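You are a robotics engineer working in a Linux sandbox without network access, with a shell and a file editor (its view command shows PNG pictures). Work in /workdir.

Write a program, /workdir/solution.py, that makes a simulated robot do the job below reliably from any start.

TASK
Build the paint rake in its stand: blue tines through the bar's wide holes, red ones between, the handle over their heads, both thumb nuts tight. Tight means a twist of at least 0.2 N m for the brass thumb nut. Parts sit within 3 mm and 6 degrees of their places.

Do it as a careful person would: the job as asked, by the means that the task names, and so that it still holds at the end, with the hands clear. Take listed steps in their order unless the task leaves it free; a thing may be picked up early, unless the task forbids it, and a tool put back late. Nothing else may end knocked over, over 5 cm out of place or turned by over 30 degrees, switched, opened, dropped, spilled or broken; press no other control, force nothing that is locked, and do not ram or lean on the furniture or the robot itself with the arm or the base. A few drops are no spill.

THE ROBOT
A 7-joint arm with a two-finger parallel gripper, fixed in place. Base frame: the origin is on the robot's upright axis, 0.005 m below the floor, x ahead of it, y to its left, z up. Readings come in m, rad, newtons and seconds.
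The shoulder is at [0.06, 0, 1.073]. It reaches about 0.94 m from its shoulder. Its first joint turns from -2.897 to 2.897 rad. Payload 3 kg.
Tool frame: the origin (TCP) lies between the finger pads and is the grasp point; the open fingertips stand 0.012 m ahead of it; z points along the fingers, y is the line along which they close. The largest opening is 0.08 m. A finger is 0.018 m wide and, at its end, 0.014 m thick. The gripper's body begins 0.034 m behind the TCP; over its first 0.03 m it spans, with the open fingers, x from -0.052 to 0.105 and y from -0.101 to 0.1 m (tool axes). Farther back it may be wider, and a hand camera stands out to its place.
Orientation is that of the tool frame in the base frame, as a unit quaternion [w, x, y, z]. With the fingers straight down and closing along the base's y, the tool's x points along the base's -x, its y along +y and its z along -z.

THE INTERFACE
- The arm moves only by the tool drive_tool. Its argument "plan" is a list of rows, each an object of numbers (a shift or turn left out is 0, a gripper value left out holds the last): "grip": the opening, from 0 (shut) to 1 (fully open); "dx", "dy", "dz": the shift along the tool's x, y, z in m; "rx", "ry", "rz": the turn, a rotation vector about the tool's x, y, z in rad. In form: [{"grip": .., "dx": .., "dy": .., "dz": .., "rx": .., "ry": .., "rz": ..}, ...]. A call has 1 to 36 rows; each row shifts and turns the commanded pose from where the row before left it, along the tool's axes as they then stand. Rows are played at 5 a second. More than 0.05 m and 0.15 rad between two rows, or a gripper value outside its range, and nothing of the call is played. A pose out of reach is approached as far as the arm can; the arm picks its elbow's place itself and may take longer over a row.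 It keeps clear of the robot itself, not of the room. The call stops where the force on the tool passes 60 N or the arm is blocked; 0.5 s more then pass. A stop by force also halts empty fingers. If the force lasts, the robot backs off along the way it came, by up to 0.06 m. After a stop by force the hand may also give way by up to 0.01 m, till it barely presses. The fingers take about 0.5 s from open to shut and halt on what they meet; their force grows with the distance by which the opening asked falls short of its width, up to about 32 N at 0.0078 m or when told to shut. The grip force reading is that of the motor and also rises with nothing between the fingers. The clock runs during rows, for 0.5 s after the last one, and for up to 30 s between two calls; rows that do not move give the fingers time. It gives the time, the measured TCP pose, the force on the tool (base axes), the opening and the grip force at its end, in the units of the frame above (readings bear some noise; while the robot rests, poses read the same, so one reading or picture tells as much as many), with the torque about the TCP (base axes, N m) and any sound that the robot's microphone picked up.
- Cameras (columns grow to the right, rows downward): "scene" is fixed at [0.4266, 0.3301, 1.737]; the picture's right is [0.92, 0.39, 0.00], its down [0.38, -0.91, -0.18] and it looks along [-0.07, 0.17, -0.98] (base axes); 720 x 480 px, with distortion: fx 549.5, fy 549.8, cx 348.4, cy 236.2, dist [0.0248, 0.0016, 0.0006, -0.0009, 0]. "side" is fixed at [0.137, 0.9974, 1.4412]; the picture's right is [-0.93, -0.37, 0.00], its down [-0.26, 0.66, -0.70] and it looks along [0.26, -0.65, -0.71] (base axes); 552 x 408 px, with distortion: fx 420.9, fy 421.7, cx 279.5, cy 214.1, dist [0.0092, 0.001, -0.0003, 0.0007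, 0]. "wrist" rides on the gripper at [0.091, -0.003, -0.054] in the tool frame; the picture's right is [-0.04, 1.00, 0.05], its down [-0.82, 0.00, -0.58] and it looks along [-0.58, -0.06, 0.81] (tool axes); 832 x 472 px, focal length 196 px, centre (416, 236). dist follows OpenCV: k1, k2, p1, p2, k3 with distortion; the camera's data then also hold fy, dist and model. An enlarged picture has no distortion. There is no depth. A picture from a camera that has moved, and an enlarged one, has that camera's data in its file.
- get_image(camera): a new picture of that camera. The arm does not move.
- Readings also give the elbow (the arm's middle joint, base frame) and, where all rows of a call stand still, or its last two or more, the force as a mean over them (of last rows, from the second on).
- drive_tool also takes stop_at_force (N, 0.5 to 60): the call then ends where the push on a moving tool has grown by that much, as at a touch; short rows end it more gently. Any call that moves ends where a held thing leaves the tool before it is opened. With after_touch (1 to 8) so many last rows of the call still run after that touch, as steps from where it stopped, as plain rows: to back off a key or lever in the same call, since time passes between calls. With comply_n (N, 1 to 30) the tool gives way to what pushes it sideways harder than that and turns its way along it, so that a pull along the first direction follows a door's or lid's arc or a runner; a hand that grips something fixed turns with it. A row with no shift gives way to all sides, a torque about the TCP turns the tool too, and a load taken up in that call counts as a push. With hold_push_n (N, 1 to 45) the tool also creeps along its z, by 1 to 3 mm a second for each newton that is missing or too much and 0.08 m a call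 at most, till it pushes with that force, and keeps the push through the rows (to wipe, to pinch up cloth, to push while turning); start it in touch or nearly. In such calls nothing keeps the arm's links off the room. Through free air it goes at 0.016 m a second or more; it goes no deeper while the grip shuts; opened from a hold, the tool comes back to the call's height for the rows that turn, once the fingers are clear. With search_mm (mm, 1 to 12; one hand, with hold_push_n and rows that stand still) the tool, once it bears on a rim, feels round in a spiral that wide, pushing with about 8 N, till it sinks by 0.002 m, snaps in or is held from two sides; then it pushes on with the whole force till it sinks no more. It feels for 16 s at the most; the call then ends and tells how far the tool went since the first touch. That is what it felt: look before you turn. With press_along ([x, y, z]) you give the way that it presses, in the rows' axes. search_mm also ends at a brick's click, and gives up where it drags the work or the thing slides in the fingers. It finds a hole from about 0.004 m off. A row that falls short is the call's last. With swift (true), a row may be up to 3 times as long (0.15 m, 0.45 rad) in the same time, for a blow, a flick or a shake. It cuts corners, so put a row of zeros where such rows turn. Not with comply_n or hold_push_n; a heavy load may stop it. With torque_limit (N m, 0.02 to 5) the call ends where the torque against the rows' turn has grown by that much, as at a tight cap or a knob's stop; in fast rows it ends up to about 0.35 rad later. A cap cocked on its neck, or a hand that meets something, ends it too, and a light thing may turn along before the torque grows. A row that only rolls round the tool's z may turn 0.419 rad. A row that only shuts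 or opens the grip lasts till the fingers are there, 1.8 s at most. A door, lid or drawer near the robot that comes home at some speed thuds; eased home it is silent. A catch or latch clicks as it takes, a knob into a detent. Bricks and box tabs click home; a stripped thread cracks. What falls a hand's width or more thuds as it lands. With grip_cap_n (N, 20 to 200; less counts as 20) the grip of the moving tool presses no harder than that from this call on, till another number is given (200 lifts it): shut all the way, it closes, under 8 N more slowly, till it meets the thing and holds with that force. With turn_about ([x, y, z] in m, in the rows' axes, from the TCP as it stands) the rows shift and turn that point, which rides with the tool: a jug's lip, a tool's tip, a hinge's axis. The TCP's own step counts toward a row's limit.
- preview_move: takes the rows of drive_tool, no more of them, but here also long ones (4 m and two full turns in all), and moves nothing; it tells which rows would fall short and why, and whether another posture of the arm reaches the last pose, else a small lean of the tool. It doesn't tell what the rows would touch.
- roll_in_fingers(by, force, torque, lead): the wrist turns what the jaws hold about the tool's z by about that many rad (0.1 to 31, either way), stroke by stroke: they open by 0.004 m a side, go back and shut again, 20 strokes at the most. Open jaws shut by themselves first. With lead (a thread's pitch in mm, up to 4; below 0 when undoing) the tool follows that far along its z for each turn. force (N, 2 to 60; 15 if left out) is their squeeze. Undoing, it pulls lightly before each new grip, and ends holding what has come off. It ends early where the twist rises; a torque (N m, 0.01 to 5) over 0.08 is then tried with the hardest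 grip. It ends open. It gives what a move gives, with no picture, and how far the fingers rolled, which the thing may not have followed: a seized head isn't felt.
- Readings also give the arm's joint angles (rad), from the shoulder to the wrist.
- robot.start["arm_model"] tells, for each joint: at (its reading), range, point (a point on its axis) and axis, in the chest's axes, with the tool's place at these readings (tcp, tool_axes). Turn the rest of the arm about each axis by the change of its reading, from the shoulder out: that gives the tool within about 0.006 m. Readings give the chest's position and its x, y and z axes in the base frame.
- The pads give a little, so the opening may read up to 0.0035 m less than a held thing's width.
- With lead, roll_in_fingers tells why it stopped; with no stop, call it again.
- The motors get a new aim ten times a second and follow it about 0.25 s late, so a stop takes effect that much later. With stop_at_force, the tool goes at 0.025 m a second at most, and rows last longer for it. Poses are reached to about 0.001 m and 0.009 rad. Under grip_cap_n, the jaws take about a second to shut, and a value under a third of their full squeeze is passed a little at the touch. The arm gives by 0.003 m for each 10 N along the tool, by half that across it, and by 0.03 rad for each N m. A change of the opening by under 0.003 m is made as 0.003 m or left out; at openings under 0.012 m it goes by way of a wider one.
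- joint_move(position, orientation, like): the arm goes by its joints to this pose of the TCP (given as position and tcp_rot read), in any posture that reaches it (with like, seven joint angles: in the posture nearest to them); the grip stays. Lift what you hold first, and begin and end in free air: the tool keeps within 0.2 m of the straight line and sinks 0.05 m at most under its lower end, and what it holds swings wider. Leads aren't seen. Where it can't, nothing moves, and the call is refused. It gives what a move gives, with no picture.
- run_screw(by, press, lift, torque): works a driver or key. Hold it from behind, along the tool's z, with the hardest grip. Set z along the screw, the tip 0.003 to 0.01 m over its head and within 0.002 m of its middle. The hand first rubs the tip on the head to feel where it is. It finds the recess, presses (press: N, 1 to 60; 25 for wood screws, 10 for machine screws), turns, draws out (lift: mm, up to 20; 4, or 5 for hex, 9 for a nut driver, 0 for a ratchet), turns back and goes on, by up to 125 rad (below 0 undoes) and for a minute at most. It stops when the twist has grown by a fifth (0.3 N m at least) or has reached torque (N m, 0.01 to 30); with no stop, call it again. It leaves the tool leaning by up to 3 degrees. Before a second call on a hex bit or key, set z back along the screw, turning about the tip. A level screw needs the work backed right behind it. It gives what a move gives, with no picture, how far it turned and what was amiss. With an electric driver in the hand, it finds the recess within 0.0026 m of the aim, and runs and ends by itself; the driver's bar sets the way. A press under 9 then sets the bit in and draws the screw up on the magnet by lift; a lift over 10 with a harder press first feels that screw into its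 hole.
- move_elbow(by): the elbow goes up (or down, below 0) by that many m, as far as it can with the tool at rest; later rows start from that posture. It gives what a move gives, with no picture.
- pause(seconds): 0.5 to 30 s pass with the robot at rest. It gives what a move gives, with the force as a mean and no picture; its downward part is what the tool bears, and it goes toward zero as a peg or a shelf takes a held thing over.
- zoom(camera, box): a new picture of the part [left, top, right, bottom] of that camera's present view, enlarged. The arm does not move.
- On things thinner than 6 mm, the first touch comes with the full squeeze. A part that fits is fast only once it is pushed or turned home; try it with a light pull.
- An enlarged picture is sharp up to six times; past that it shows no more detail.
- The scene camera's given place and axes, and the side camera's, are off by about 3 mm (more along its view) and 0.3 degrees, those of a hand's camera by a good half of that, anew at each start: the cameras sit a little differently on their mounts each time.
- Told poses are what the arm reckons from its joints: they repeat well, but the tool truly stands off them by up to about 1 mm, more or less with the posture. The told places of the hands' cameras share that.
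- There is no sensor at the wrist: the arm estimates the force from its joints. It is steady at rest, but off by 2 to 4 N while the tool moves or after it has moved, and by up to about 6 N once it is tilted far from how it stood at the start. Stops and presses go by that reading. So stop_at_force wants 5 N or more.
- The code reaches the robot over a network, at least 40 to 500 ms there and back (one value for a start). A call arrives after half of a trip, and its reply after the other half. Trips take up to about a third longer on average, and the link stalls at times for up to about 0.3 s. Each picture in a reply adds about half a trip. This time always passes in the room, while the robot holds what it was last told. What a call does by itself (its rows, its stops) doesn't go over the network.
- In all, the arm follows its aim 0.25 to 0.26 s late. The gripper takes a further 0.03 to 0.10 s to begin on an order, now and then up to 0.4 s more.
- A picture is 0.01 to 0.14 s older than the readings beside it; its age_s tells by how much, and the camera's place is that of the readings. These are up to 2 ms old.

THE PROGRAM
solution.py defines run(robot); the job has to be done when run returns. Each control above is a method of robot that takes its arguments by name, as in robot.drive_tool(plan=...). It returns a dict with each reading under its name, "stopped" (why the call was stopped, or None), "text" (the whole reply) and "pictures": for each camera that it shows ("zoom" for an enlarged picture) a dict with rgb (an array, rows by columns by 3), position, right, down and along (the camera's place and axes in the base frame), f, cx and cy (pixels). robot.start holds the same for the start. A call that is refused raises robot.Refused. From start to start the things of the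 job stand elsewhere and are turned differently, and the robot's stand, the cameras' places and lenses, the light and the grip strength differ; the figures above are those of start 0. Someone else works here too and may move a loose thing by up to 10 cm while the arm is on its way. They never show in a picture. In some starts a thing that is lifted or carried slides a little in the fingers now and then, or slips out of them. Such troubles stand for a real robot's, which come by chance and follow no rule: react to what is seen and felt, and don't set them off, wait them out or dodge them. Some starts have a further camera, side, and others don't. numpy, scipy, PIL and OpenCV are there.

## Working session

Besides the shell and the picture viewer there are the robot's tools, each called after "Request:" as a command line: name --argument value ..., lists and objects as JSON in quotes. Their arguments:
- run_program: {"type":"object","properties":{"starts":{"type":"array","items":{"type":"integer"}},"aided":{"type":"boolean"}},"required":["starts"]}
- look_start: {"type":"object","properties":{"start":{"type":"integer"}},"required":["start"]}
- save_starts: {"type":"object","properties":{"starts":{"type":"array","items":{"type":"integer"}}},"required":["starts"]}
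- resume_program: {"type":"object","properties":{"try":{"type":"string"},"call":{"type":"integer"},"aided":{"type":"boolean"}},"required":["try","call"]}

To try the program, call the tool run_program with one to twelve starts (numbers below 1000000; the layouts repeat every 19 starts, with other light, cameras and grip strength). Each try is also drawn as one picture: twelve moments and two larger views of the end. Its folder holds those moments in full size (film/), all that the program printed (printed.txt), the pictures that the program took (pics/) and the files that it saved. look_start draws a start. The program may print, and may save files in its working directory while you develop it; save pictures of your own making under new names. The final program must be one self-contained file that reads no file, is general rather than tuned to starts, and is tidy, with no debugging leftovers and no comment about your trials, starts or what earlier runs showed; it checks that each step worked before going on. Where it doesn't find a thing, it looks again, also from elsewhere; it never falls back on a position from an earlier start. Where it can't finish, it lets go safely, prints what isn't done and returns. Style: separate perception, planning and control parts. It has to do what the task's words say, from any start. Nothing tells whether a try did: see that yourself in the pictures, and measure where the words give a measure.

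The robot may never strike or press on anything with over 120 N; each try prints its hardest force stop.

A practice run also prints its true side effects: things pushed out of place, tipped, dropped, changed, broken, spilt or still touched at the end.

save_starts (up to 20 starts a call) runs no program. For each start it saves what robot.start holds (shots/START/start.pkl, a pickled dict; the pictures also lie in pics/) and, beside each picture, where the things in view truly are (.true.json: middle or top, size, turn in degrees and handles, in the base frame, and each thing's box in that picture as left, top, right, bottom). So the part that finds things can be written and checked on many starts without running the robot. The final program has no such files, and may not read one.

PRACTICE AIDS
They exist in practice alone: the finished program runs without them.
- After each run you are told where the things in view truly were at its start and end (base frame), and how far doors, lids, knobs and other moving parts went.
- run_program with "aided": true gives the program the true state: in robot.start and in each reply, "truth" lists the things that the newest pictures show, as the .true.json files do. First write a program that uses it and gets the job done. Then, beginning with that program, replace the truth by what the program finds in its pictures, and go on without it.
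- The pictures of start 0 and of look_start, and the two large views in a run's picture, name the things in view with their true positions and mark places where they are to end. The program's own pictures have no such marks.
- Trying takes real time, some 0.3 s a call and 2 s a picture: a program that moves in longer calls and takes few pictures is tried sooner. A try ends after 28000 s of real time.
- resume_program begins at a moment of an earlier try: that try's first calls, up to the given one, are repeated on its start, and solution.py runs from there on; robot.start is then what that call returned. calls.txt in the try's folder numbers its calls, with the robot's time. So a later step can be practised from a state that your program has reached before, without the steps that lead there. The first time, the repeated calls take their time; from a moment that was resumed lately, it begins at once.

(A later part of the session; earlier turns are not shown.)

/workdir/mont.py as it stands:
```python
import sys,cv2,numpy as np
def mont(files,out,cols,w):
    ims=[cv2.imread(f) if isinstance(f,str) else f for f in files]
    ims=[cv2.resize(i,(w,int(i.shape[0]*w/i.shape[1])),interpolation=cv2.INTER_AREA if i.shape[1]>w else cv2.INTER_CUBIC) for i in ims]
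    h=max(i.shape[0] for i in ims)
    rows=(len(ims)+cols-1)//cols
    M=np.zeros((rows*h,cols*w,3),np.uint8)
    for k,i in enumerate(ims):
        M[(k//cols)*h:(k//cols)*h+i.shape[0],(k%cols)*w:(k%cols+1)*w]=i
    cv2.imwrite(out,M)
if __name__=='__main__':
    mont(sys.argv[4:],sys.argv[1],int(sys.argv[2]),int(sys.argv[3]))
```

View /workdir/v/m1.png

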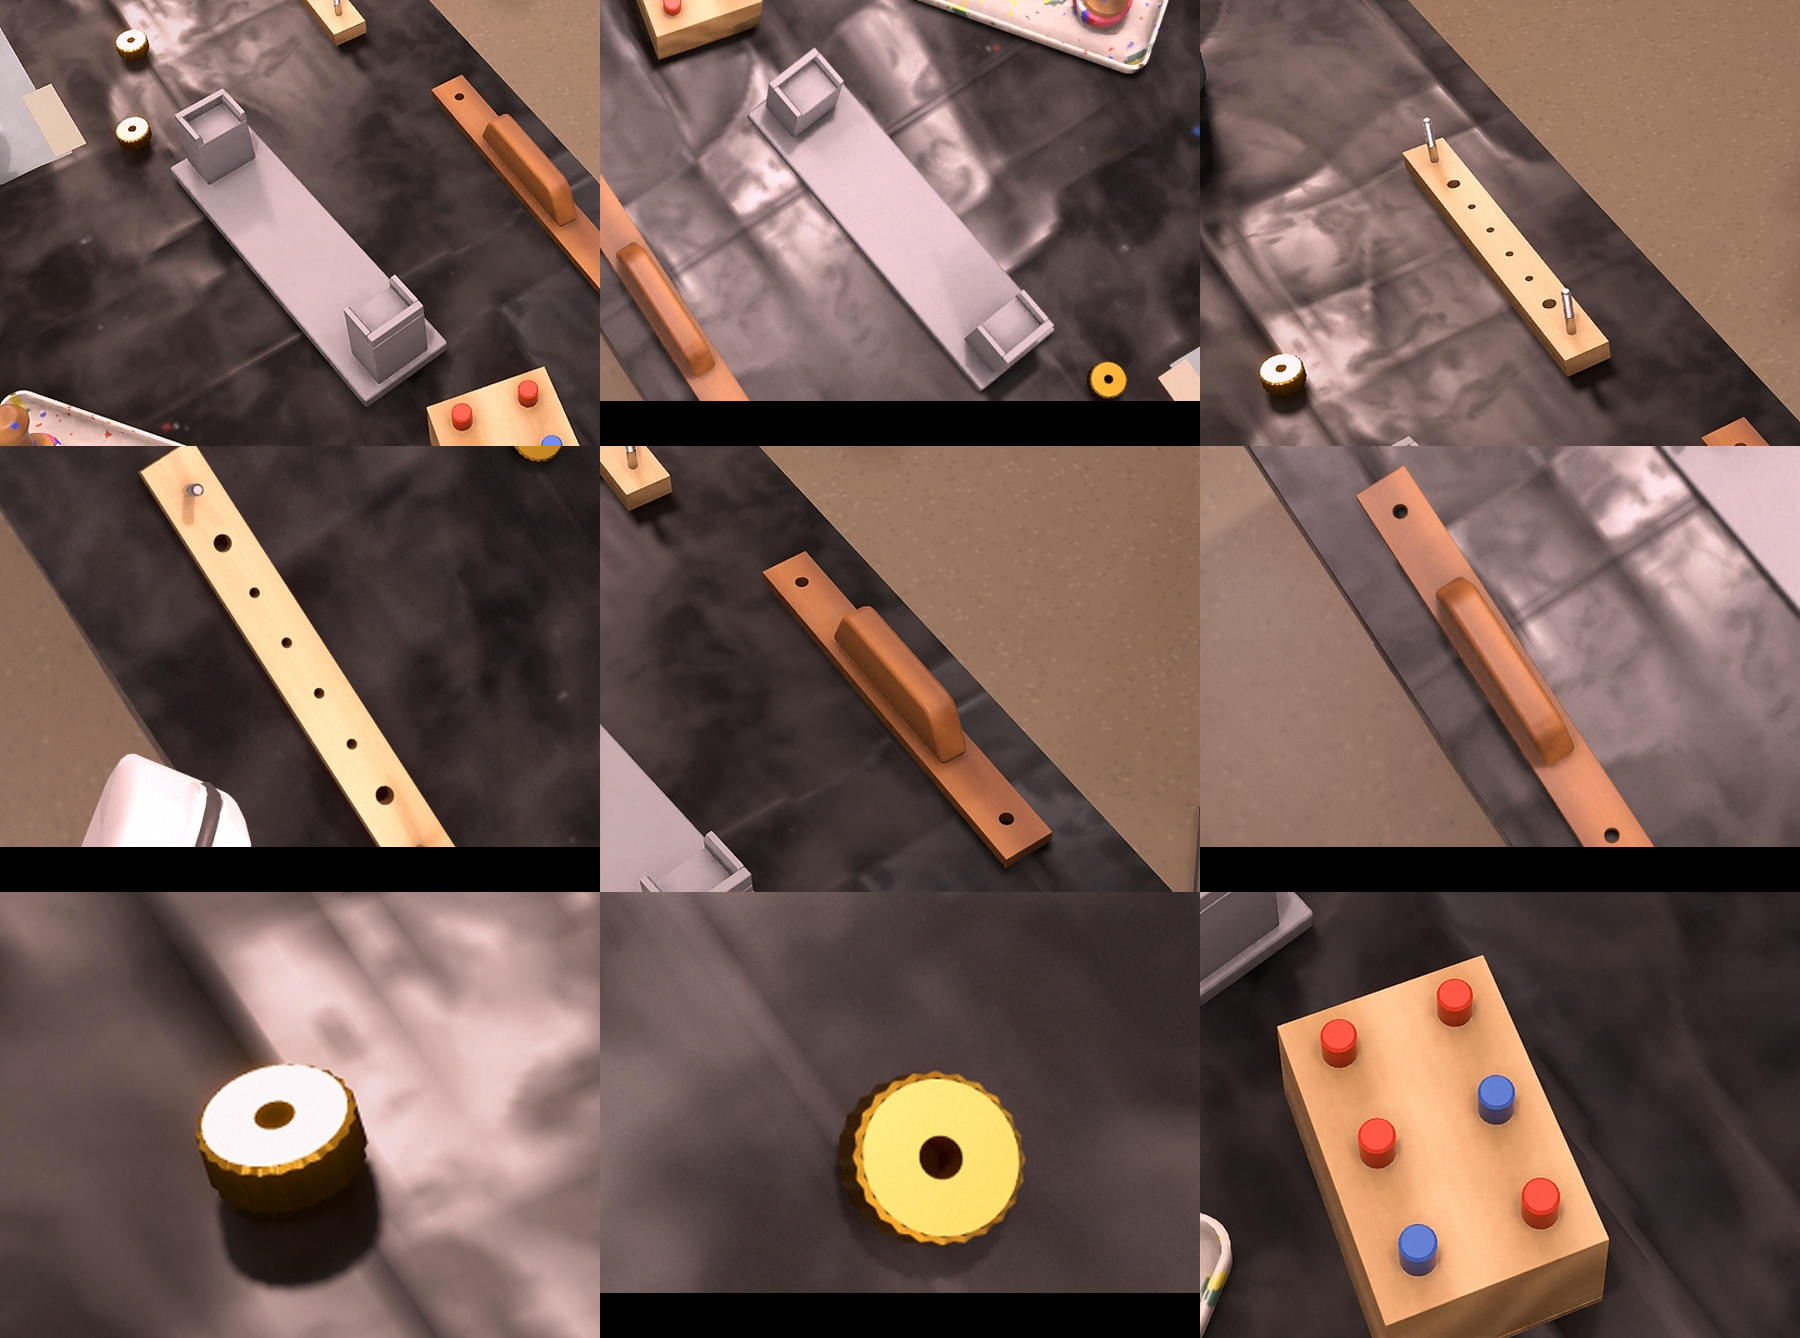

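View /workdir/v/m2.png

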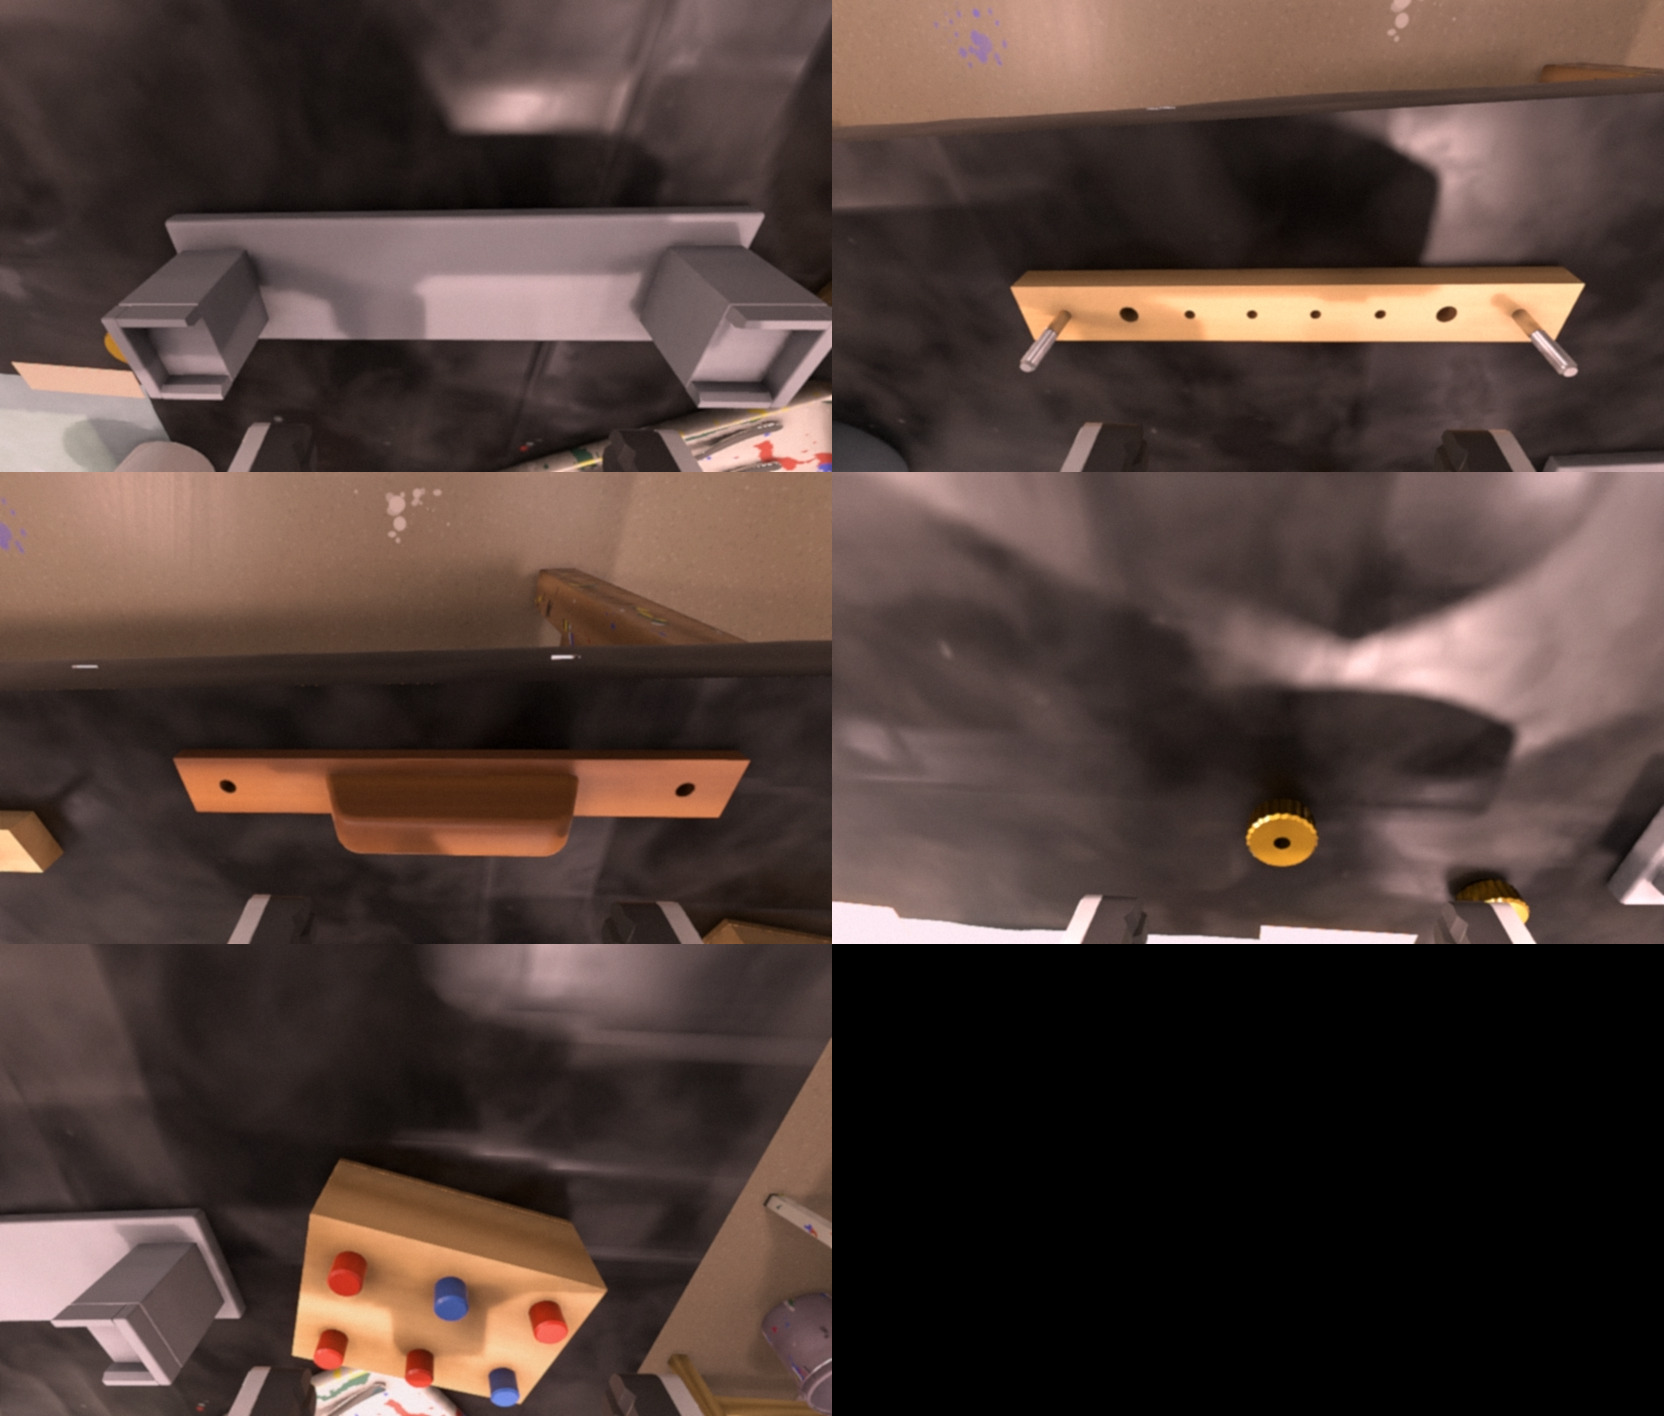

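```bash
cd /workdir && mkdir -p dev && cat > dev/base.py <<'E'
import numpy as np, pickle
from scipy.spatial.transform import Rotation as Rot
np.set_printoptions(precision=2,suppress=True,linewidth=200)
LOG=open('log.txt','w')
def log(*a):
    print(*a,file=LOG,flush=True)
def rot_of(q): return Rot.from_quat([q[1],q[2],q[3],q[0]]).as_matrix()
def down(yaw):
    c,s=np.cos(yaw),np.sin(yaw)
    return np.array([[-c,-s,0],[-s,c,0],[0,0,-1.]])
def proj(p,X):
    d=np.array(X)-p['position']
    return np.array([p['cx']+p['f']*(d@p['right'])/(d@p['along']),p['cy']+p['f']*(d@p['down'])/(d@p['along'])]).T
class A:
    def __init__(s,robot):
        s.robot=robot;s.r=robot.start;s.pics=[]
        w=s.r['pictures'].get('wrist') or robot.get_image(camera='wrist')['pictures']['wrist']
        s.f=w['f']
        s.cp=s.R.T@(w['position']-s.p); s.cR=s.R.T@np.array([w['right'],w['down'],w['along']]).T
    @property
    def p(s): return np.array(s.r['position'])
    @property
    def R(s): return rot_of(s.r['tcp_rot'])
    def go(s,pos,R=None,grip=None,step=0.04,still=0,**k):
        p0=s.p;R0=s.R
        if R is None:R=R0
        pos=np.array(pos)
        rv=Rot.from_matrix(R0.T@R).as_rotvec()
        n=int(max(np.linalg.norm(pos-p0)/step,np.linalg.norm(rv)/0.14))+1
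        rows=[];Rc=R0
        for i in range(n):
            d=Rc.T@(pos-p0)/n
            rows.append(dict(dx=d[0],dy=d[1],dz=d[2],rx=rv[0]/n,ry=rv[1]/n,rz=rv[2]/n))
            if grip is not None: rows[-1]['grip']=grip
            Rc=Rc@Rot.from_rotvec(rv/n).as_matrix()
        rows+=[dict(dx=0)]*still
        s.r=s.robot.drive_tool(plan=rows,**k)
        s.show('go',pos,R)
    def show(s,tag,pos=None,R=None):
        log(tag,s.r['clock'],s.p*1000,'err',None if pos is None else (s.p-pos)*1000,None if R is None else Rot.from_matrix(s.R@R.T).as_rotvec()*1000,'F',s.r['wrist_force'],'M',s.r['moment'],s.r['opening'],s.r['grip_force'],s.r['stopped'])
    def rows(s,rows,**k):
        s.r=s.robot.drive_tool(plan=rows,**k)
    def cam(s):
        R=s.R@s.cR
        return dict(position=s.p+s.R@s.cp,right=R[:,0],down=R[:,1],along=R[:,2],f=s.f,cx=416,cy=236)
    def shot(s,pts,tag,m=10):
        u=proj(s.cam(),np.array(pts))
        lo=u.min(0)-m;hi=u.max(0)+m
        c=(lo+hi)/2;w=min(832,max(hi[0]-lo[0],(hi[1]-lo[1])*832/472,832/6));h=w*472/832
        l=np.clip(c[0]-w/2,0,832-w);t=np.clip(c[1]-h/2,0,472-h)
        box=[int(l),int(t),int(l+w),int(t+h)]
        z=s.robot.zoom(camera='wrist',box=box)
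        s.pics.append(dict(tag=tag,box=box,pic=z['pictures']['zoom'],r={k:v for k,v in s.r.items() if k!='pictures'},truth=z.get('truth'),keys=list(z)))
        return z
    def save(s):
        pickle.dump(dict(pics=s.pics,cp=s.cp,cR=s.cR,f=s.f),open('data.pkl','wb'))
def corners(t):
    y=np.radians(t['yaw']);R=Rot.from_rotvec([0,0,y]).as_matrix()
    return np.array([t['centre']+R@(np.array(t['size'])*[a,b,c]/2) for a in(-1,1) for b in(-1,1) for c in(-1,1)])
E
cat > dev/e1.py <<'E'
def run(robot):
    a=A(robot);T=robot.start['truth']
    def get(n): return [t for t in T if n in t['name']]
    t=get('bar')[0]
    yaw=(np.radians(t['yaw'])+np.pi/2)%np.pi
    c=np.array(t['centre']);c[2]=t['foot_top_z'][1]+0.05
    R=down(yaw)
    a.go(c+[0,0,0.1],R)
    for i in range(4): a.go(c,R)
    for i in range(2):
        a.rows([dict(dx=0)]);a.show('zero',c,R)
    for ax in ['dx','dy','dz']:
      for d in [1,1,1,1,-1,-1,-1,-1]:
        a.rows([{ax:d*0.0003}]);log(ax,d,R.T@(a.p-c)*1000,Rot.from_matrix(R.T@a.R).as_rotvec()*1000,a.r['wrist_force'])
    for g in [1,0.3,0]:
        a.rows([dict(grip=g)]);a.show('grip',c,R)
        a.shot([a.p+a.R@[x,y,z] for x in(-.01,.01) for y in (-0.04*g-.03,0.04*g+.03) for z in(-.03,.015)],'fingers')
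    a.rows([dict(grip=1)])
    for n in ['bar','stand','handle','nut','blue']:
        t=get(n)[0]
        c=np.array(t['centre']);c[2]=get('stand')[0]['foot_top_z'][1]+0.04
        if n in('bar','stand','handle'): yaw=(np.radians(t['yaw'])+np.pi/2)%np.pi
        pts=corners(t) if n!='blue' else np.vstack([corners(q) for q in get('tine')])
        views=[(0,0),(0,0.06),(-1.57,0.03),(1.57,0.03)]+([(0.8,0.0),(-0.8,0),(-2.4,0.02)] if n=='bar' else [])
        a.go(c+[0,0,0.06],down(yaw))
        for dy,dz in views:
            R=down(yaw+dy)
            if dy==1.57: a.go(c+[0,0,0.04],down(yaw))
            a.go(c+[0,0,dz]-0.03*R[:,0],R,still=2)
            a.shot(pts,n)
        a.go(c+[0,0,0.06],down(yaw))
    a.save()
E
cat dev/base.py dev/e1.py > solution.py; grep -l dist shots/*/pics/000_wrist.json
```

```text
(no output)
```

Request:
run_program --starts '[1,3]' --aided true

```text
start 1: the program ran to its end; ended at 156 s after 99 calls; force stops 0; side effects: none; picture: runs/003_start1/film.png
truly, at the start (base frame, m): grey rake stand middle [0.571, 0.33, 0.855], turned -63.0 degrees; rake bar middle [0.452, 0.329, 0.847], turned -58.0 degrees; broad blue tine middle [0.395, 0.508, 0.857], turned -4.0 degrees; fine red tine middle [0.371, 0.54, 0.857], turned -50.0 degrees; fine red tine middle [0.42, 0.477, 0.857], turned -81.0 degrees; fine red tine middle [0.43, 0.535, 0.857], turned -133.0 degrees; fine red tine middle [0.455, 0.504, 0.857], turned 88.0 degrees; broad blue tine middle [0.405, 0.567, 0.857], turned 116.0 degrees; rake handle middle [0.608, 0.064, 0.843], turned -62.0 degrees; brass thumb nut middle [0.73, 0.175, 0.831], turned -38.0 degrees; brass thumb nut middle [0.66, 0.08, 0.831], turned -85.0 degrees; tine block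 middle [0.413, 0.522, 0.848], turned -52.0 degrees; rubber dabber middle [0.671, 0.503, 0.87], turned -64.0 degrees
truly, at the end (base frame, m): grey rake stand middle [0.571, 0.33, 0.855], turned -63.0 degrees; rake bar middle [0.452, 0.329, 0.847], turned -58.0 degrees; broad blue tine middle [0.395, 0.508, 0.857], turned -4.0 degrees; fine red tine middle [0.371, 0.54, 0.857], turned -50.0 degrees; fine red tine middle [0.42, 0.477, 0.857], turned -81.0 degrees; fine red tine middle [0.43, 0.535, 0.857], turned -133.0 degrees; fine red tine middle [0.455, 0.504, 0.857], turned 88.0 degrees; broad blue tine middle [0.405, 0.567, 0.857], turned 116.0 degrees; rake handle middle [0.608, 0.064, 0.843], turned -62.0 degrees; brass thumb nut middle [0.73, 0.175, 0.831], turned -38.0 degrees; brass thumb nut middle [0.66, 0.08, 0.831], turned -85.0 degrees; tine block middle [0.413, 0.522, 0.848], turned -52.0 degrees; teaspoon middle [0.609, 0.614, 0.836], turned -60.0 degrees; rubber dabber middle [0.671, 0.503, 0.87], turned -64.0 degrees; fork middle [0.651, 0.612, 0.839], turned -64.0 degrees; tool tray middle [0.679, 0.604, 0.833], turned -64.0 degrees

start 3: the program ran to its end; ended at 132 s after 99 calls; force stops 0; side effects: none; picture: runs/003_start3/film.png
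truly, at the start (base frame, m): grey rake stand middle [0.464, 0.527, 0.826], turned -31.0 degrees; rake bar middle [0.346, 0.417, 0.818], turned -44.0 degrees; broad blue tine middle [0.232, 0.655, 0.828], turned -36.0 degrees; fine red tine middle [0.202, 0.687, 0.828], turned -45.0 degrees; fine red tine middle [0.262, 0.623, 0.828], turned 105.0 degrees; fine red tine middle [0.267, 0.688, 0.828], turned -20.0 degrees; fine red tine middle [0.298, 0.656, 0.828], turned -6.0 degrees; broad blue tine middle [0.237, 0.72, 0.828], turned 168.0 degrees; rake handle middle [0.64, 0.188, 0.814], turned -35.0 degrees; brass thumb nut middle [0.642, 0.331, 0.8], turned -102.0 degrees; brass thumb nut middle [0.672, 0.262, 0.8], turned 69.0 degrees
truly, at the end (base frame, m): grey rake stand middle [0.464, 0.527, 0.826], turned -31.0 degrees; rake bar middle [0.346, 0.417, 0.818], turned -44.0 degrees; broad blue tine middle [0.232, 0.655, 0.828], turned -36.0 degrees; fine red tine middle [0.202, 0.687, 0.828], turned -45.0 degrees; fine red tine middle [0.262, 0.623, 0.828], turned 105.0 degrees; fine red tine middle [0.267, 0.688, 0.828], turned -20.0 degrees; fine red tine middle [0.298, 0.656, 0.828], turned -6.0 degrees; broad blue tine middle [0.237, 0.72, 0.828], turned 168.0 degrees; rake handle middle [0.64, 0.188, 0.814], turned -35.0 degrees; brass thumb nut middle [0.642, 0.331, 0.8], turned -102.0 degrees; brass thumb nut middle [0.672, 0.262, 0.8], turned 69.0 degrees; tine block middle [0.25, 0.672, 0.819], turned -47.0 degrees; rubber dabber middle [0.462, 0.694, 0.832], turned -65.0 degrees; teaspoon middle [0.396, 0.818, 0.803], turned -61.0 degrees; fork middle [0.443, 0.816, 0.805], turned -65.0 degrees; tool tray middle [0.475, 0.806, 0.8], turned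 -65.0 degrees
```

```bash
cd /workdir; ls runs/003_start1; head -52 runs/003_start1/log.txt; P=runs/003_start1/pics; ls $P | grep png | tr '\n' ' '; python3 mont.py v/m1.png 2 832 $(ls $P/*zoom.png | head -8)
```

```text
calls.txt
data.pkl
film
film.png
log.txt
pics
printed.txt
solution.py
go 1.5 [ 451.6  329.3 1019.9] err [-0.4  0.3 -0.1] [ 0.55 -1.92  2.76] F [0.7, -0.6, 1.2] M [0.22, 0.07, 0.21] 0.08 0.1 None
go 2.9 [451.8 328.3 920.1] err [-0.2 -0.7  0.1] [ 0.    0.   -1.08] F [1.5, -2.1, 0.5] M [0.46, 0.3, 0.07] 0.08 0.0 None
go 3.9 [452.1 329.3 920.3] err [0.1 0.3 0.3] [ 0.55 -1.92 -1.08] F [1.2, -2.1, 0.4] M [0.42, 0.27, 0.02] 0.08 0.1 None
go 4.8 [452.2 329.3 920.4] err [0.2 0.3 0.4] [ 0.55 -1.92 -1.08] F [1.1, -2.0, 0.3] M [0.41, 0.27, 0.02] 0.08 0.0 None
go 5.9 [452.2 329.3 919.8] err [ 0.2  0.3 -0.2] [-2.2   7.69 -1.63] F [1.2, -0.7, 0.1] M [0.36, 0.26, 0.07] 0.08 0.0 None
zero 6.9 [452.  329.3 919.8] err [ 0.   0.3 -0.2] [-1.65  5.77 -1.08] F [1.0, -0.7, 0.3] M [0.4, 0.27, 0.09] 0.08 0.1 None
zero 7.9 [451.9 329.3 919.7] err [-0.1  0.3 -0.3] [-2.21  7.69 -1.08] F [1.0, -0.6, 0.3] M [0.4, 0.26, 0.09] 0.08 0.1 None
dx 1 [-0.07  0.31  0.3 ] [-2.21  7.69  1.08] [1.0, -0.7, 0.3]
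dx 1 [ 0.63 -0.43  0.4 ] [-1.65  5.76  1.63] [1.1, -1.0, 0.7]
dx 1 [ 0.41 -0.1   0.6 ] [-2.2   7.69  1.63] [1.0, -0.9, 0.7]
dx 1 [1.78 0.17 0.2 ] [-1.65  5.76  1.63] [0.5, -0.7, 1.1]
dx -1 [ 1.3  -0.01  0.5 ] [-2.21  7.69  1.08] [0.6, -0.6, 1.0]
dx -1 [0.57 0.59 0.8 ] [-2.21  7.69 -0.84] [0.9, -1.0, 1.0]
dx -1 [0.7 0.2 0.6] [-1.65  5.76  1.63] [0.9, -0.7, 1.2]
dx -1 [0.7 0.2 0.6] [-2.2   7.69  1.63] [1.0, -0.7, 1.1]
dy 1 [-0.06  0.67  0.6 ] [-2.21  7.69 -0.84] [0.5, -0.1, 1.3]
dy 1 [-0.06  0.67  0.6 ] [-1.65  5.77  1.08] [0.5, -0.1, 1.3]
dy 1 [-0.06  0.67  0.6 ] [-2.2   7.69  1.63] [0.5, -0.1, 1.3]
dy 1 [-0.06  0.67  0.6 ] [-2.2   7.69  1.63] [0.5, -0.1, 1.3]
dy -1 [-0.1   0.53  0.6 ] [-2.2   7.69  1.63] [0.6, -0.1, 1.3]
dy -1 [-0.06  0.67  0.6 ] [-2.2   7.69  1.63] [0.6, -0.1, 1.3]
dy -1 [-0.06  0.67  0.6 ] [-2.2   7.69  1.63] [0.5, 0.0, 1.3]
dy -1 [-0.1   0.53  0.6 ] [-2.2   7.69  1.63] [0.6, -0.1, 1.3]
dz 1 [-0.06  0.67  0.6 ] [-2.2   7.69  1.63] [0.5, -0.1, 1.3]
dz 1 [-0.06  0.67  0.6 ] [-2.2   7.69  1.63] [0.6, -0.1, 1.3]
dz 1 [0.07 0.64 1.8 ] [-2.2   7.69  1.63] [0.4, 0.1, 1.1]
dz 1 [-0.01  0.58  1.7 ] [-1.65  5.77  1.08] [0.3, 0.0, 1.1]
dz -1 [0.07 0.64 1.7 ] [-2.21  7.69  1.08] [0.3, 0.0, 1.2]
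dz -1 [0.07 0.64 1.7 ] [-2.21  7.69  1.08] [0.3, 0.0, 1.1]
dz -1 [-0.06  0.67  0.7 ] [-1.65  5.77  1.08] [0.4, 0.0, -0.4]
dz -1 [0.02 0.72 0.8 ] [-2.2   7.69  1.63] [0.4, -0.1, -0.3]
grip 32.4 [451.6 329.6 919.3] err [-0.4  0.6 -0.7] [-2.2   7.69 -1.63] F [0.4, 0.0, -0.3] M [0.3, 0.14, 0.01] 0.08 0.1 None
grip 34.1 [451.7 329.6 919.3] err [-0.3  0.6 -0.7] [-2.2   7.69 -1.63] F [0.5, 0.0, -0.3] M [0.3, 0.15, 0.0] 0.0243 0.1 None
grip 35.7 [451.7 329.6 919.3] err [-0.3  0.6 -0.7] [-2.2   7.69 -1.63] F [0.4, 0.0, -0.4] M [0.3, 0.14, 0.0] 0.0 24.3 None
go 38.7 [451.7 328.5 985.8] err [-0.3 -0.5 -0.2] [ 1.92  0.55 -1.63] F [-0.1, -0.6, 0.3] M [0.16, 0.03, 0.09] 0.08 0.1 None
go 40.3 [477.9 345.1 926.2] err [0.46 0.2  0.2 ] [ 1.92  0.55 -1.63] F [1.4, -0.5, 0.5] M [0.22, 0.16, 0.12] 0.08 0.0 None
go 42.3 [477.1 344.9 986.5] err [-0.34  0.    0.5 ] [-2.19 -6.87  7.16] F [-0.2, -0.1, 0.2] M [0.28, 0.15, 0.12] 0.08 0.1 None
go 46.2 [468.  303.  956.4] err [ 0.08 -0.57  0.4 ] [-1.75  0.97  3.71] F [0.6, 1.0, 0.9] M [0.16, 0.19, 0.16] 0.08 0.1 None
go 49.8 [452.2 329.2 966. ] err [ 0.2  0.2 -0. ] [-4.4   0.82 -7.4 ] F [0.7, -1.0, 1.0] M [0.32, 0.14, 0.16] 0.08 0.1 None
go 53.4 [435.8 354.7 956.7] err [-0.32  0.25  0.7 ] [-0.59  7.19  2.58] F [1.9, 1.1, 1.1] M [0.06, 0.21, 0.17] 0.08 0.0 None
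go 56.2 [458.9 358.3 926. ] err [ 0.58 -0.03  0.  ] [ 2.81 -0.3   2.54] F [0.6, 0.2, 0.8] M [0.12, 0.23, 0.16] 0.08 0.1 None
go 60.2 [480.8 321.8 926.3] err [-0.33 -0.03  0.3 ] [ 1.74 -2.23 -1.02] F [0.3, 0.0, 0.6] M [0.08, 0.17, 0.13] 0.08 0.0 None
go 66.2 [444.  300.3 945.7] err [ 0.02  0.21 -0.3 ] [-0.76 -5.6  -5.9 ] F [0.5, -0.1, 1.1] M [0.27, 0.13, 0.06] 0.08 0.1 None
go 71.0 [452.5 328.8 985.4] err [ 0.5 -0.2 -0.6] [0.27 6.32 2.76] F [0.1, -0.7, 0.2] M [0.19, 0.17, 0.05] 0.08 0.0 None
go 73.2 [570.9 330.5 987.5] err [-0.1  0.5  1.5] [ 2.88 -3.42  3.2 ] F [0.4, 0.1, 0.5] M [0.07, 0.2, 0.05] 0.08 0.1 None
go 75.5 [597.6 343.9 924.2] err [-0.13  0.28 -1.8 ] [-3.89 -0.93  3.2 ] F [0.8, -0.7, 0.9] M [0.34, 0.07, 0.17] 0.08 0.1 None
go 77.5 [597.6 343.2 986.7] err [-0.13 -0.42  0.7 ] [ 2.41 -1.48 -3.1 ] F [1.2, -1.1, 0.1] M [0.27, 0.14, 0.04] 0.08 0.0 None
go 81.5 [584.7 303.3 955.3] err [ 0.06  0.02 -0.7 ] [1.04 1.71 0.43] F [1.0, -0.3, 1.2] M [0.22, 0.09, 0.19] 0.08 0.1 None
go 85.2 [571.1 330.3 966.7] err [0.1 0.3 0.7] [ 1.01  4.36 -0.69] F [1.2, -0.6, 0.3] M [0.24, 0.23, 0.03] 0.08 0.0 None
go 88.8 [557.1 357.  955.3] err [-0.3   0.26 -0.7 ] [ 3.02 -6.54  0.32] F [1.2, -0.5, 0.2] M [0.26, 0.17, 0.04] 0.08 0.1 None
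go 92.4 [570.8 329.4 987.2] err [-0.2 -0.6  1.2] [-2.41  1.48 -7.  ] F [0.3, 0.0, -0.7] M [0.25, 0.1, 0.03] 0.08 0.1 None
go 94.5 [609.7  64.3 985.6] err [ 1.7  0.3 -0.4] [-1.45  5.82  4.17] F [0.9, 0.4, 0.9] M [0.17, 0.16, 0.07] 0.08 0.1 None
000_scene.png 000_side.png 000_wrist.png 038_zoom.png 040_zoom.png 043_zoom.png 048_zoom.png 050_zoom.png 053_zoom.png 057_zoom.png 059_zoom.png 062_zoom.png 065_zoom.png 070_zoom.png 072_zoom.png 075_zoom.png 079_zoom.png 084_zoom.png 086_zoom.png 089_zoom.png 093_zoom.png 098_zoom.png 100_zoom.png 102_zoom.png 107_zoom.png 112_zoom.png 114_zoom.png 117_zoom.png 120_zoom.png 
```

View /workdir/v/m1.png

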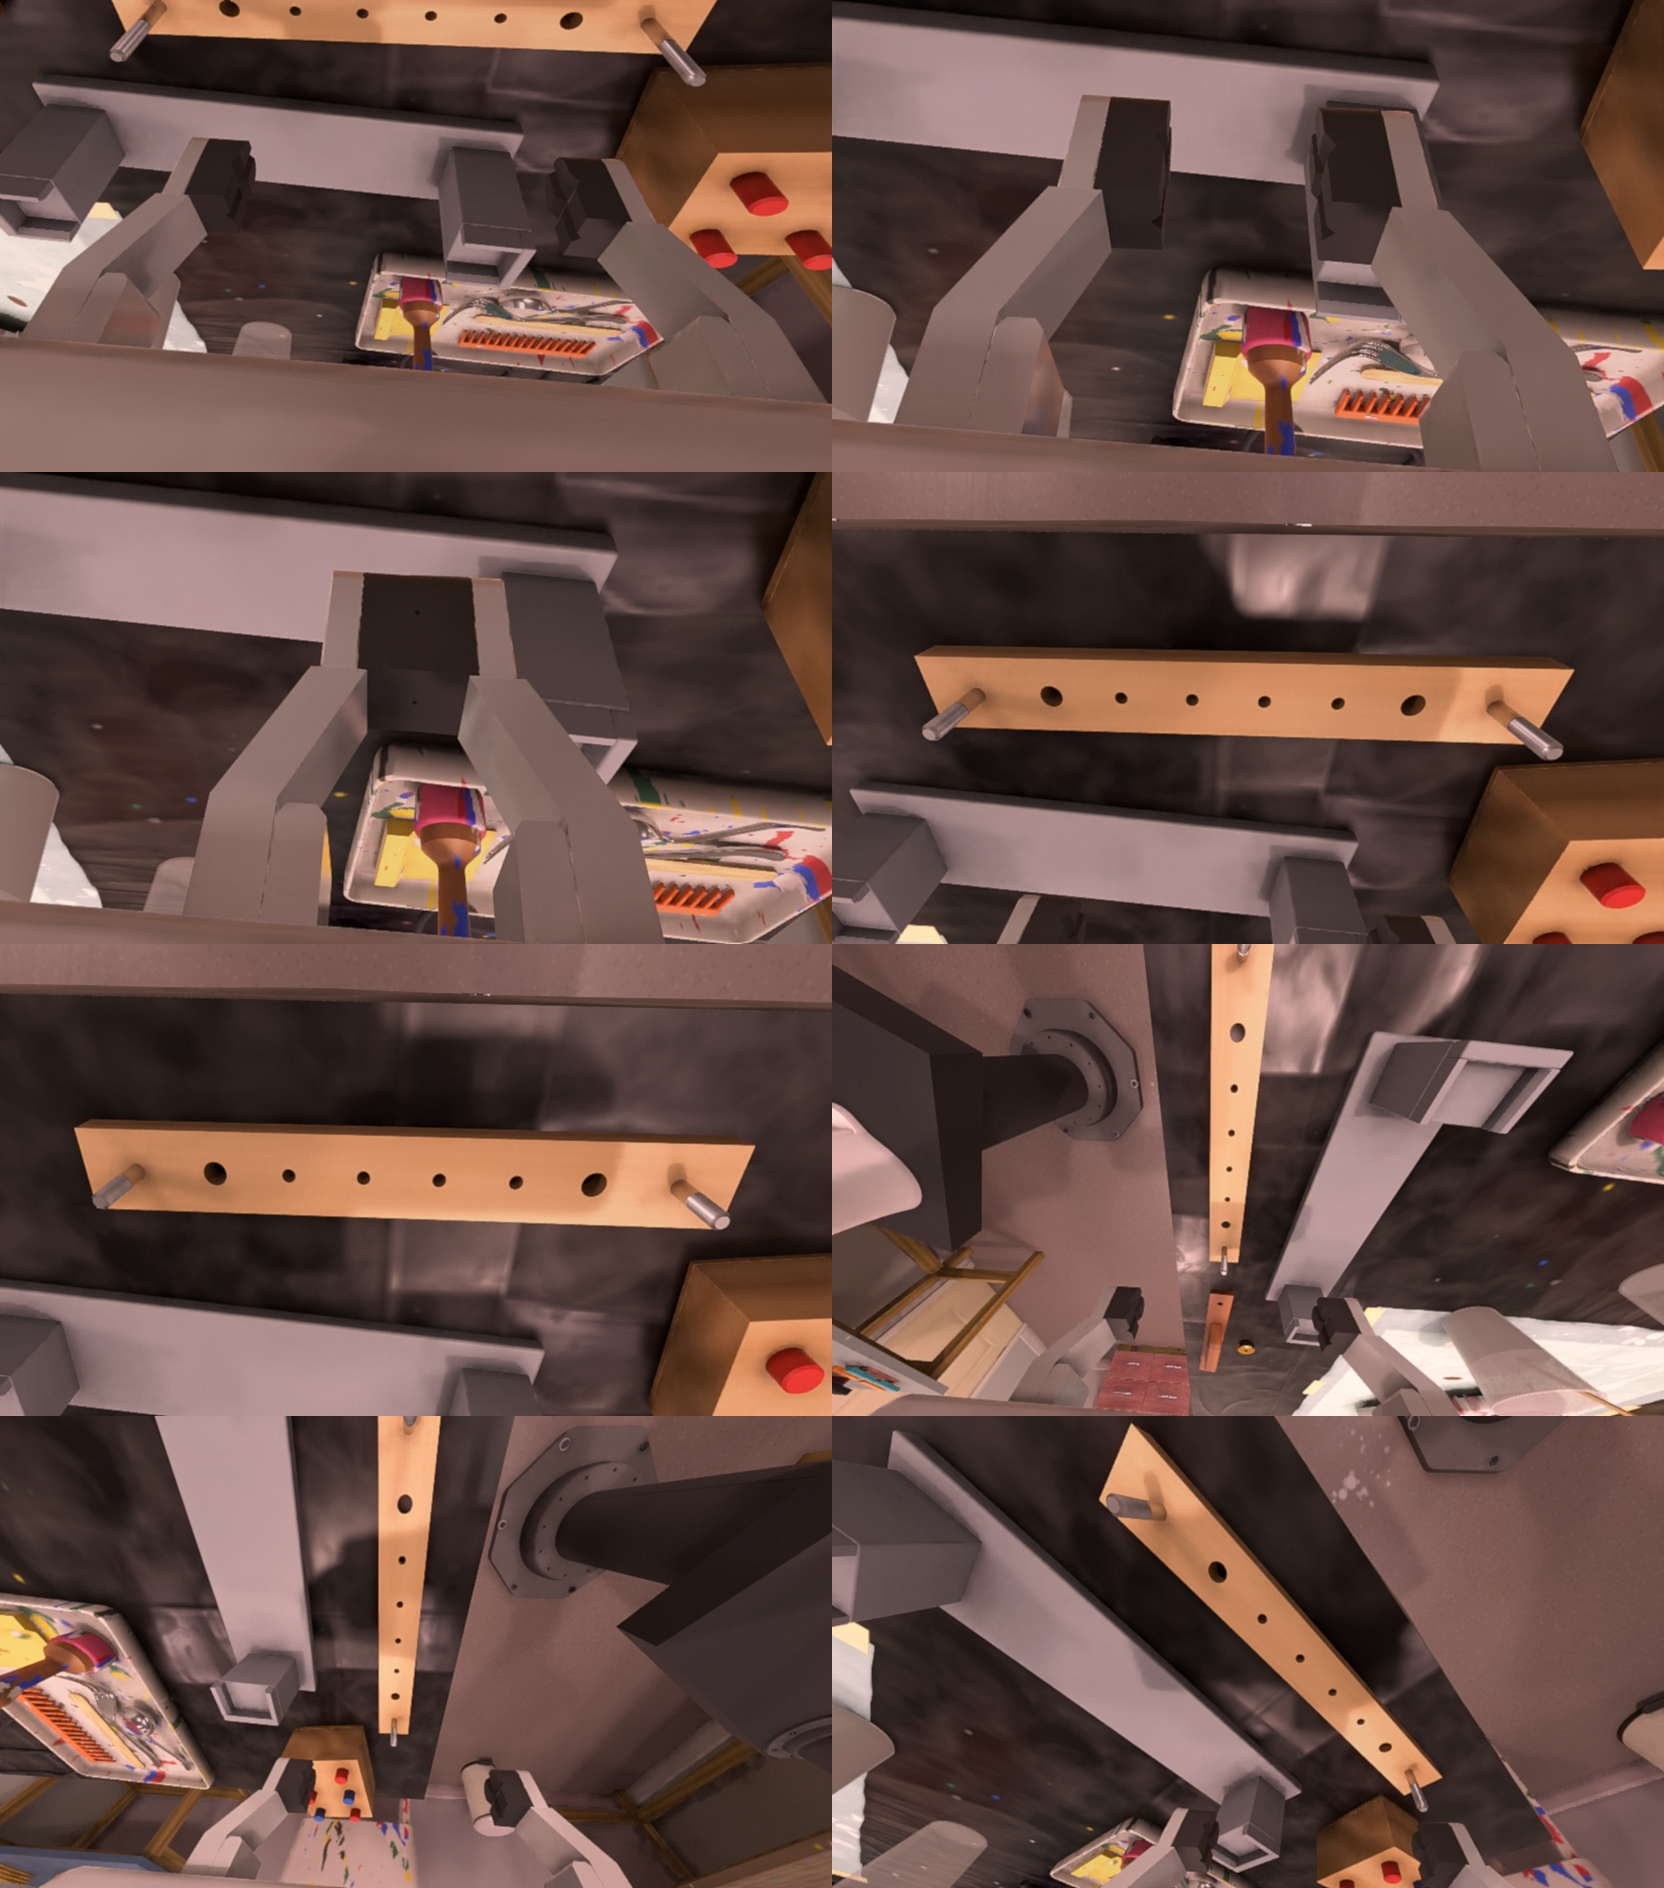

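```bash
cd /workdir && cat > dev/e2.py <<'E'
def run(robot):
    a=A(robot);T=robot.start['truth']
    def get(n): return [t for t in T if n in t['name']]
    t=get('stand')[0]
    yaw=(np.radians(t['yaw'])+np.pi/2)%np.pi-np.pi/2
    c=np.array(t['centre']);c[2]=t['foot_top_z'][1]+0.07
    R=down(yaw)
    def sh(*k): log(*k,R.T@(a.p-c)*1000,Rot.from_matrix(R.T@a.R).as_rotvec()*1000,a.r['wrist_force'],(np.array(a.r['joint angles'])-j0)*1000,a.r['clock'])
    a.go(c+[0,0,0.05],R)
    a.go(c,R)
    j0=np.array(a.r['joint angles'])
    sh('start')
    for i in range(10):
        a.rows([dict(dy=0.0003)]);sh('dy.3')
    for i in range(3):
        a.rows([dict(dy=-0.001)]);sh('dy-1')
    for i in range(3):
        a.rows([dict(dy=0)]*10);sh('still')
    for i in range(4):
        a.rows([dict(dz=-0.005),dict(dz=0.005)]);sh('updown')
    for i in range(6):
        a.rows([dict(dz=-0.005,dy=0.0003),dict(dz=0.005)]);sh('updown+y')
    for i in range(4):
        a.rows([dict(dz=-0.01)]);sh('up')
        a.rows([dict(dz=0.001)]*10);sh('slowdown')
    for i in range(4):
        a.rows([dict(dz=0.002)]*2,stop_at_force=8);sh('saf')
    a.r=robot.pause(seconds=3);sh('pause')
    q=Rot.from_matrix(R).as_quat()
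    for i in range(3):
        a.r=robot.joint_move(position=list(c),orientation=[q[3],q[0],q[1],q[2]]);sh('jm')
    for i in range(6):
        a.rows([dict(dx=0.002,dy=0.002),dict(dx=-0.004),dict(dy=-0.0035),dict(dx=0.003),dict(dy=0.002),dict(dx=-0.001+0.0003,dy=-0.0005)]);sh('dither+x')
E
cat dev/base.py dev/e2.py > solution.py
```

```text
(no output)
```

Request:
run_program --starts '[3]' --aided true

```text
start 3: the program ran to its end; ended at 65 s after 50 calls; force stops 0; side effects: none; picture: runs/004_start3/film.png
truly, at the start (base frame, m): grey rake stand middle [0.464, 0.527, 0.826], turned -31.0 degrees; rake bar middle [0.346, 0.417, 0.818], turned -44.0 degrees; broad blue tine middle [0.232, 0.655, 0.828], turned -36.0 degrees; fine red tine middle [0.202, 0.687, 0.828], turned -45.0 degrees; fine red tine middle [0.262, 0.623, 0.828], turned 105.0 degrees; fine red tine middle [0.267, 0.688, 0.828], turned -20.0 degrees; fine red tine middle [0.298, 0.656, 0.828], turned -6.0 degrees; broad blue tine middle [0.237, 0.72, 0.828], turned 168.0 degrees; rake handle middle [0.64, 0.188, 0.814], turned -35.0 degrees; brass thumb nut middle [0.642, 0.331, 0.8], turned -102.0 degrees; brass thumb nut middle [0.672, 0.262, 0.8], turned 69.0 degrees
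truly, at the end (base frame, m): grey rake stand middle [0.464, 0.527, 0.826], turned -31.0 degrees; rake bar middle [0.346, 0.417, 0.818], turned -44.0 degrees; broad blue tine middle [0.232, 0.655, 0.828], turned -36.0 degrees; fine red tine middle [0.202, 0.687, 0.828], turned -45.0 degrees; fine red tine middle [0.262, 0.623, 0.828], turned 105.0 degrees; fine red tine middle [0.267, 0.688, 0.828], turned -20.0 degrees; fine red tine middle [0.298, 0.656, 0.828], turned -6.0 degrees; broad blue tine middle [0.237, 0.72, 0.828], turned 168.0 degrees; rake handle middle [0.64, 0.188, 0.814], turned -35.0 degrees; brass thumb nut middle [0.642, 0.331, 0.8], turned -102.0 degrees; brass thumb nut middle [0.672, 0.262, 0.8], turned 69.0 degrees; rubber dabber middle [0.462, 0.694, 0.832], turned -65.0 degrees; white-tipped stir stick middle [0.652, 0.556, 0.866], turned 157.0 degrees; white paint cup middle [0.67, 0.548, 0.845], turned -43.0 degrees; plastic paint spreader middle [0.548, 0.74, 0.8], turned -63.0 degrees; tine block middle [0.25, 0.672, 0.819], turned -47.0 degrees
```

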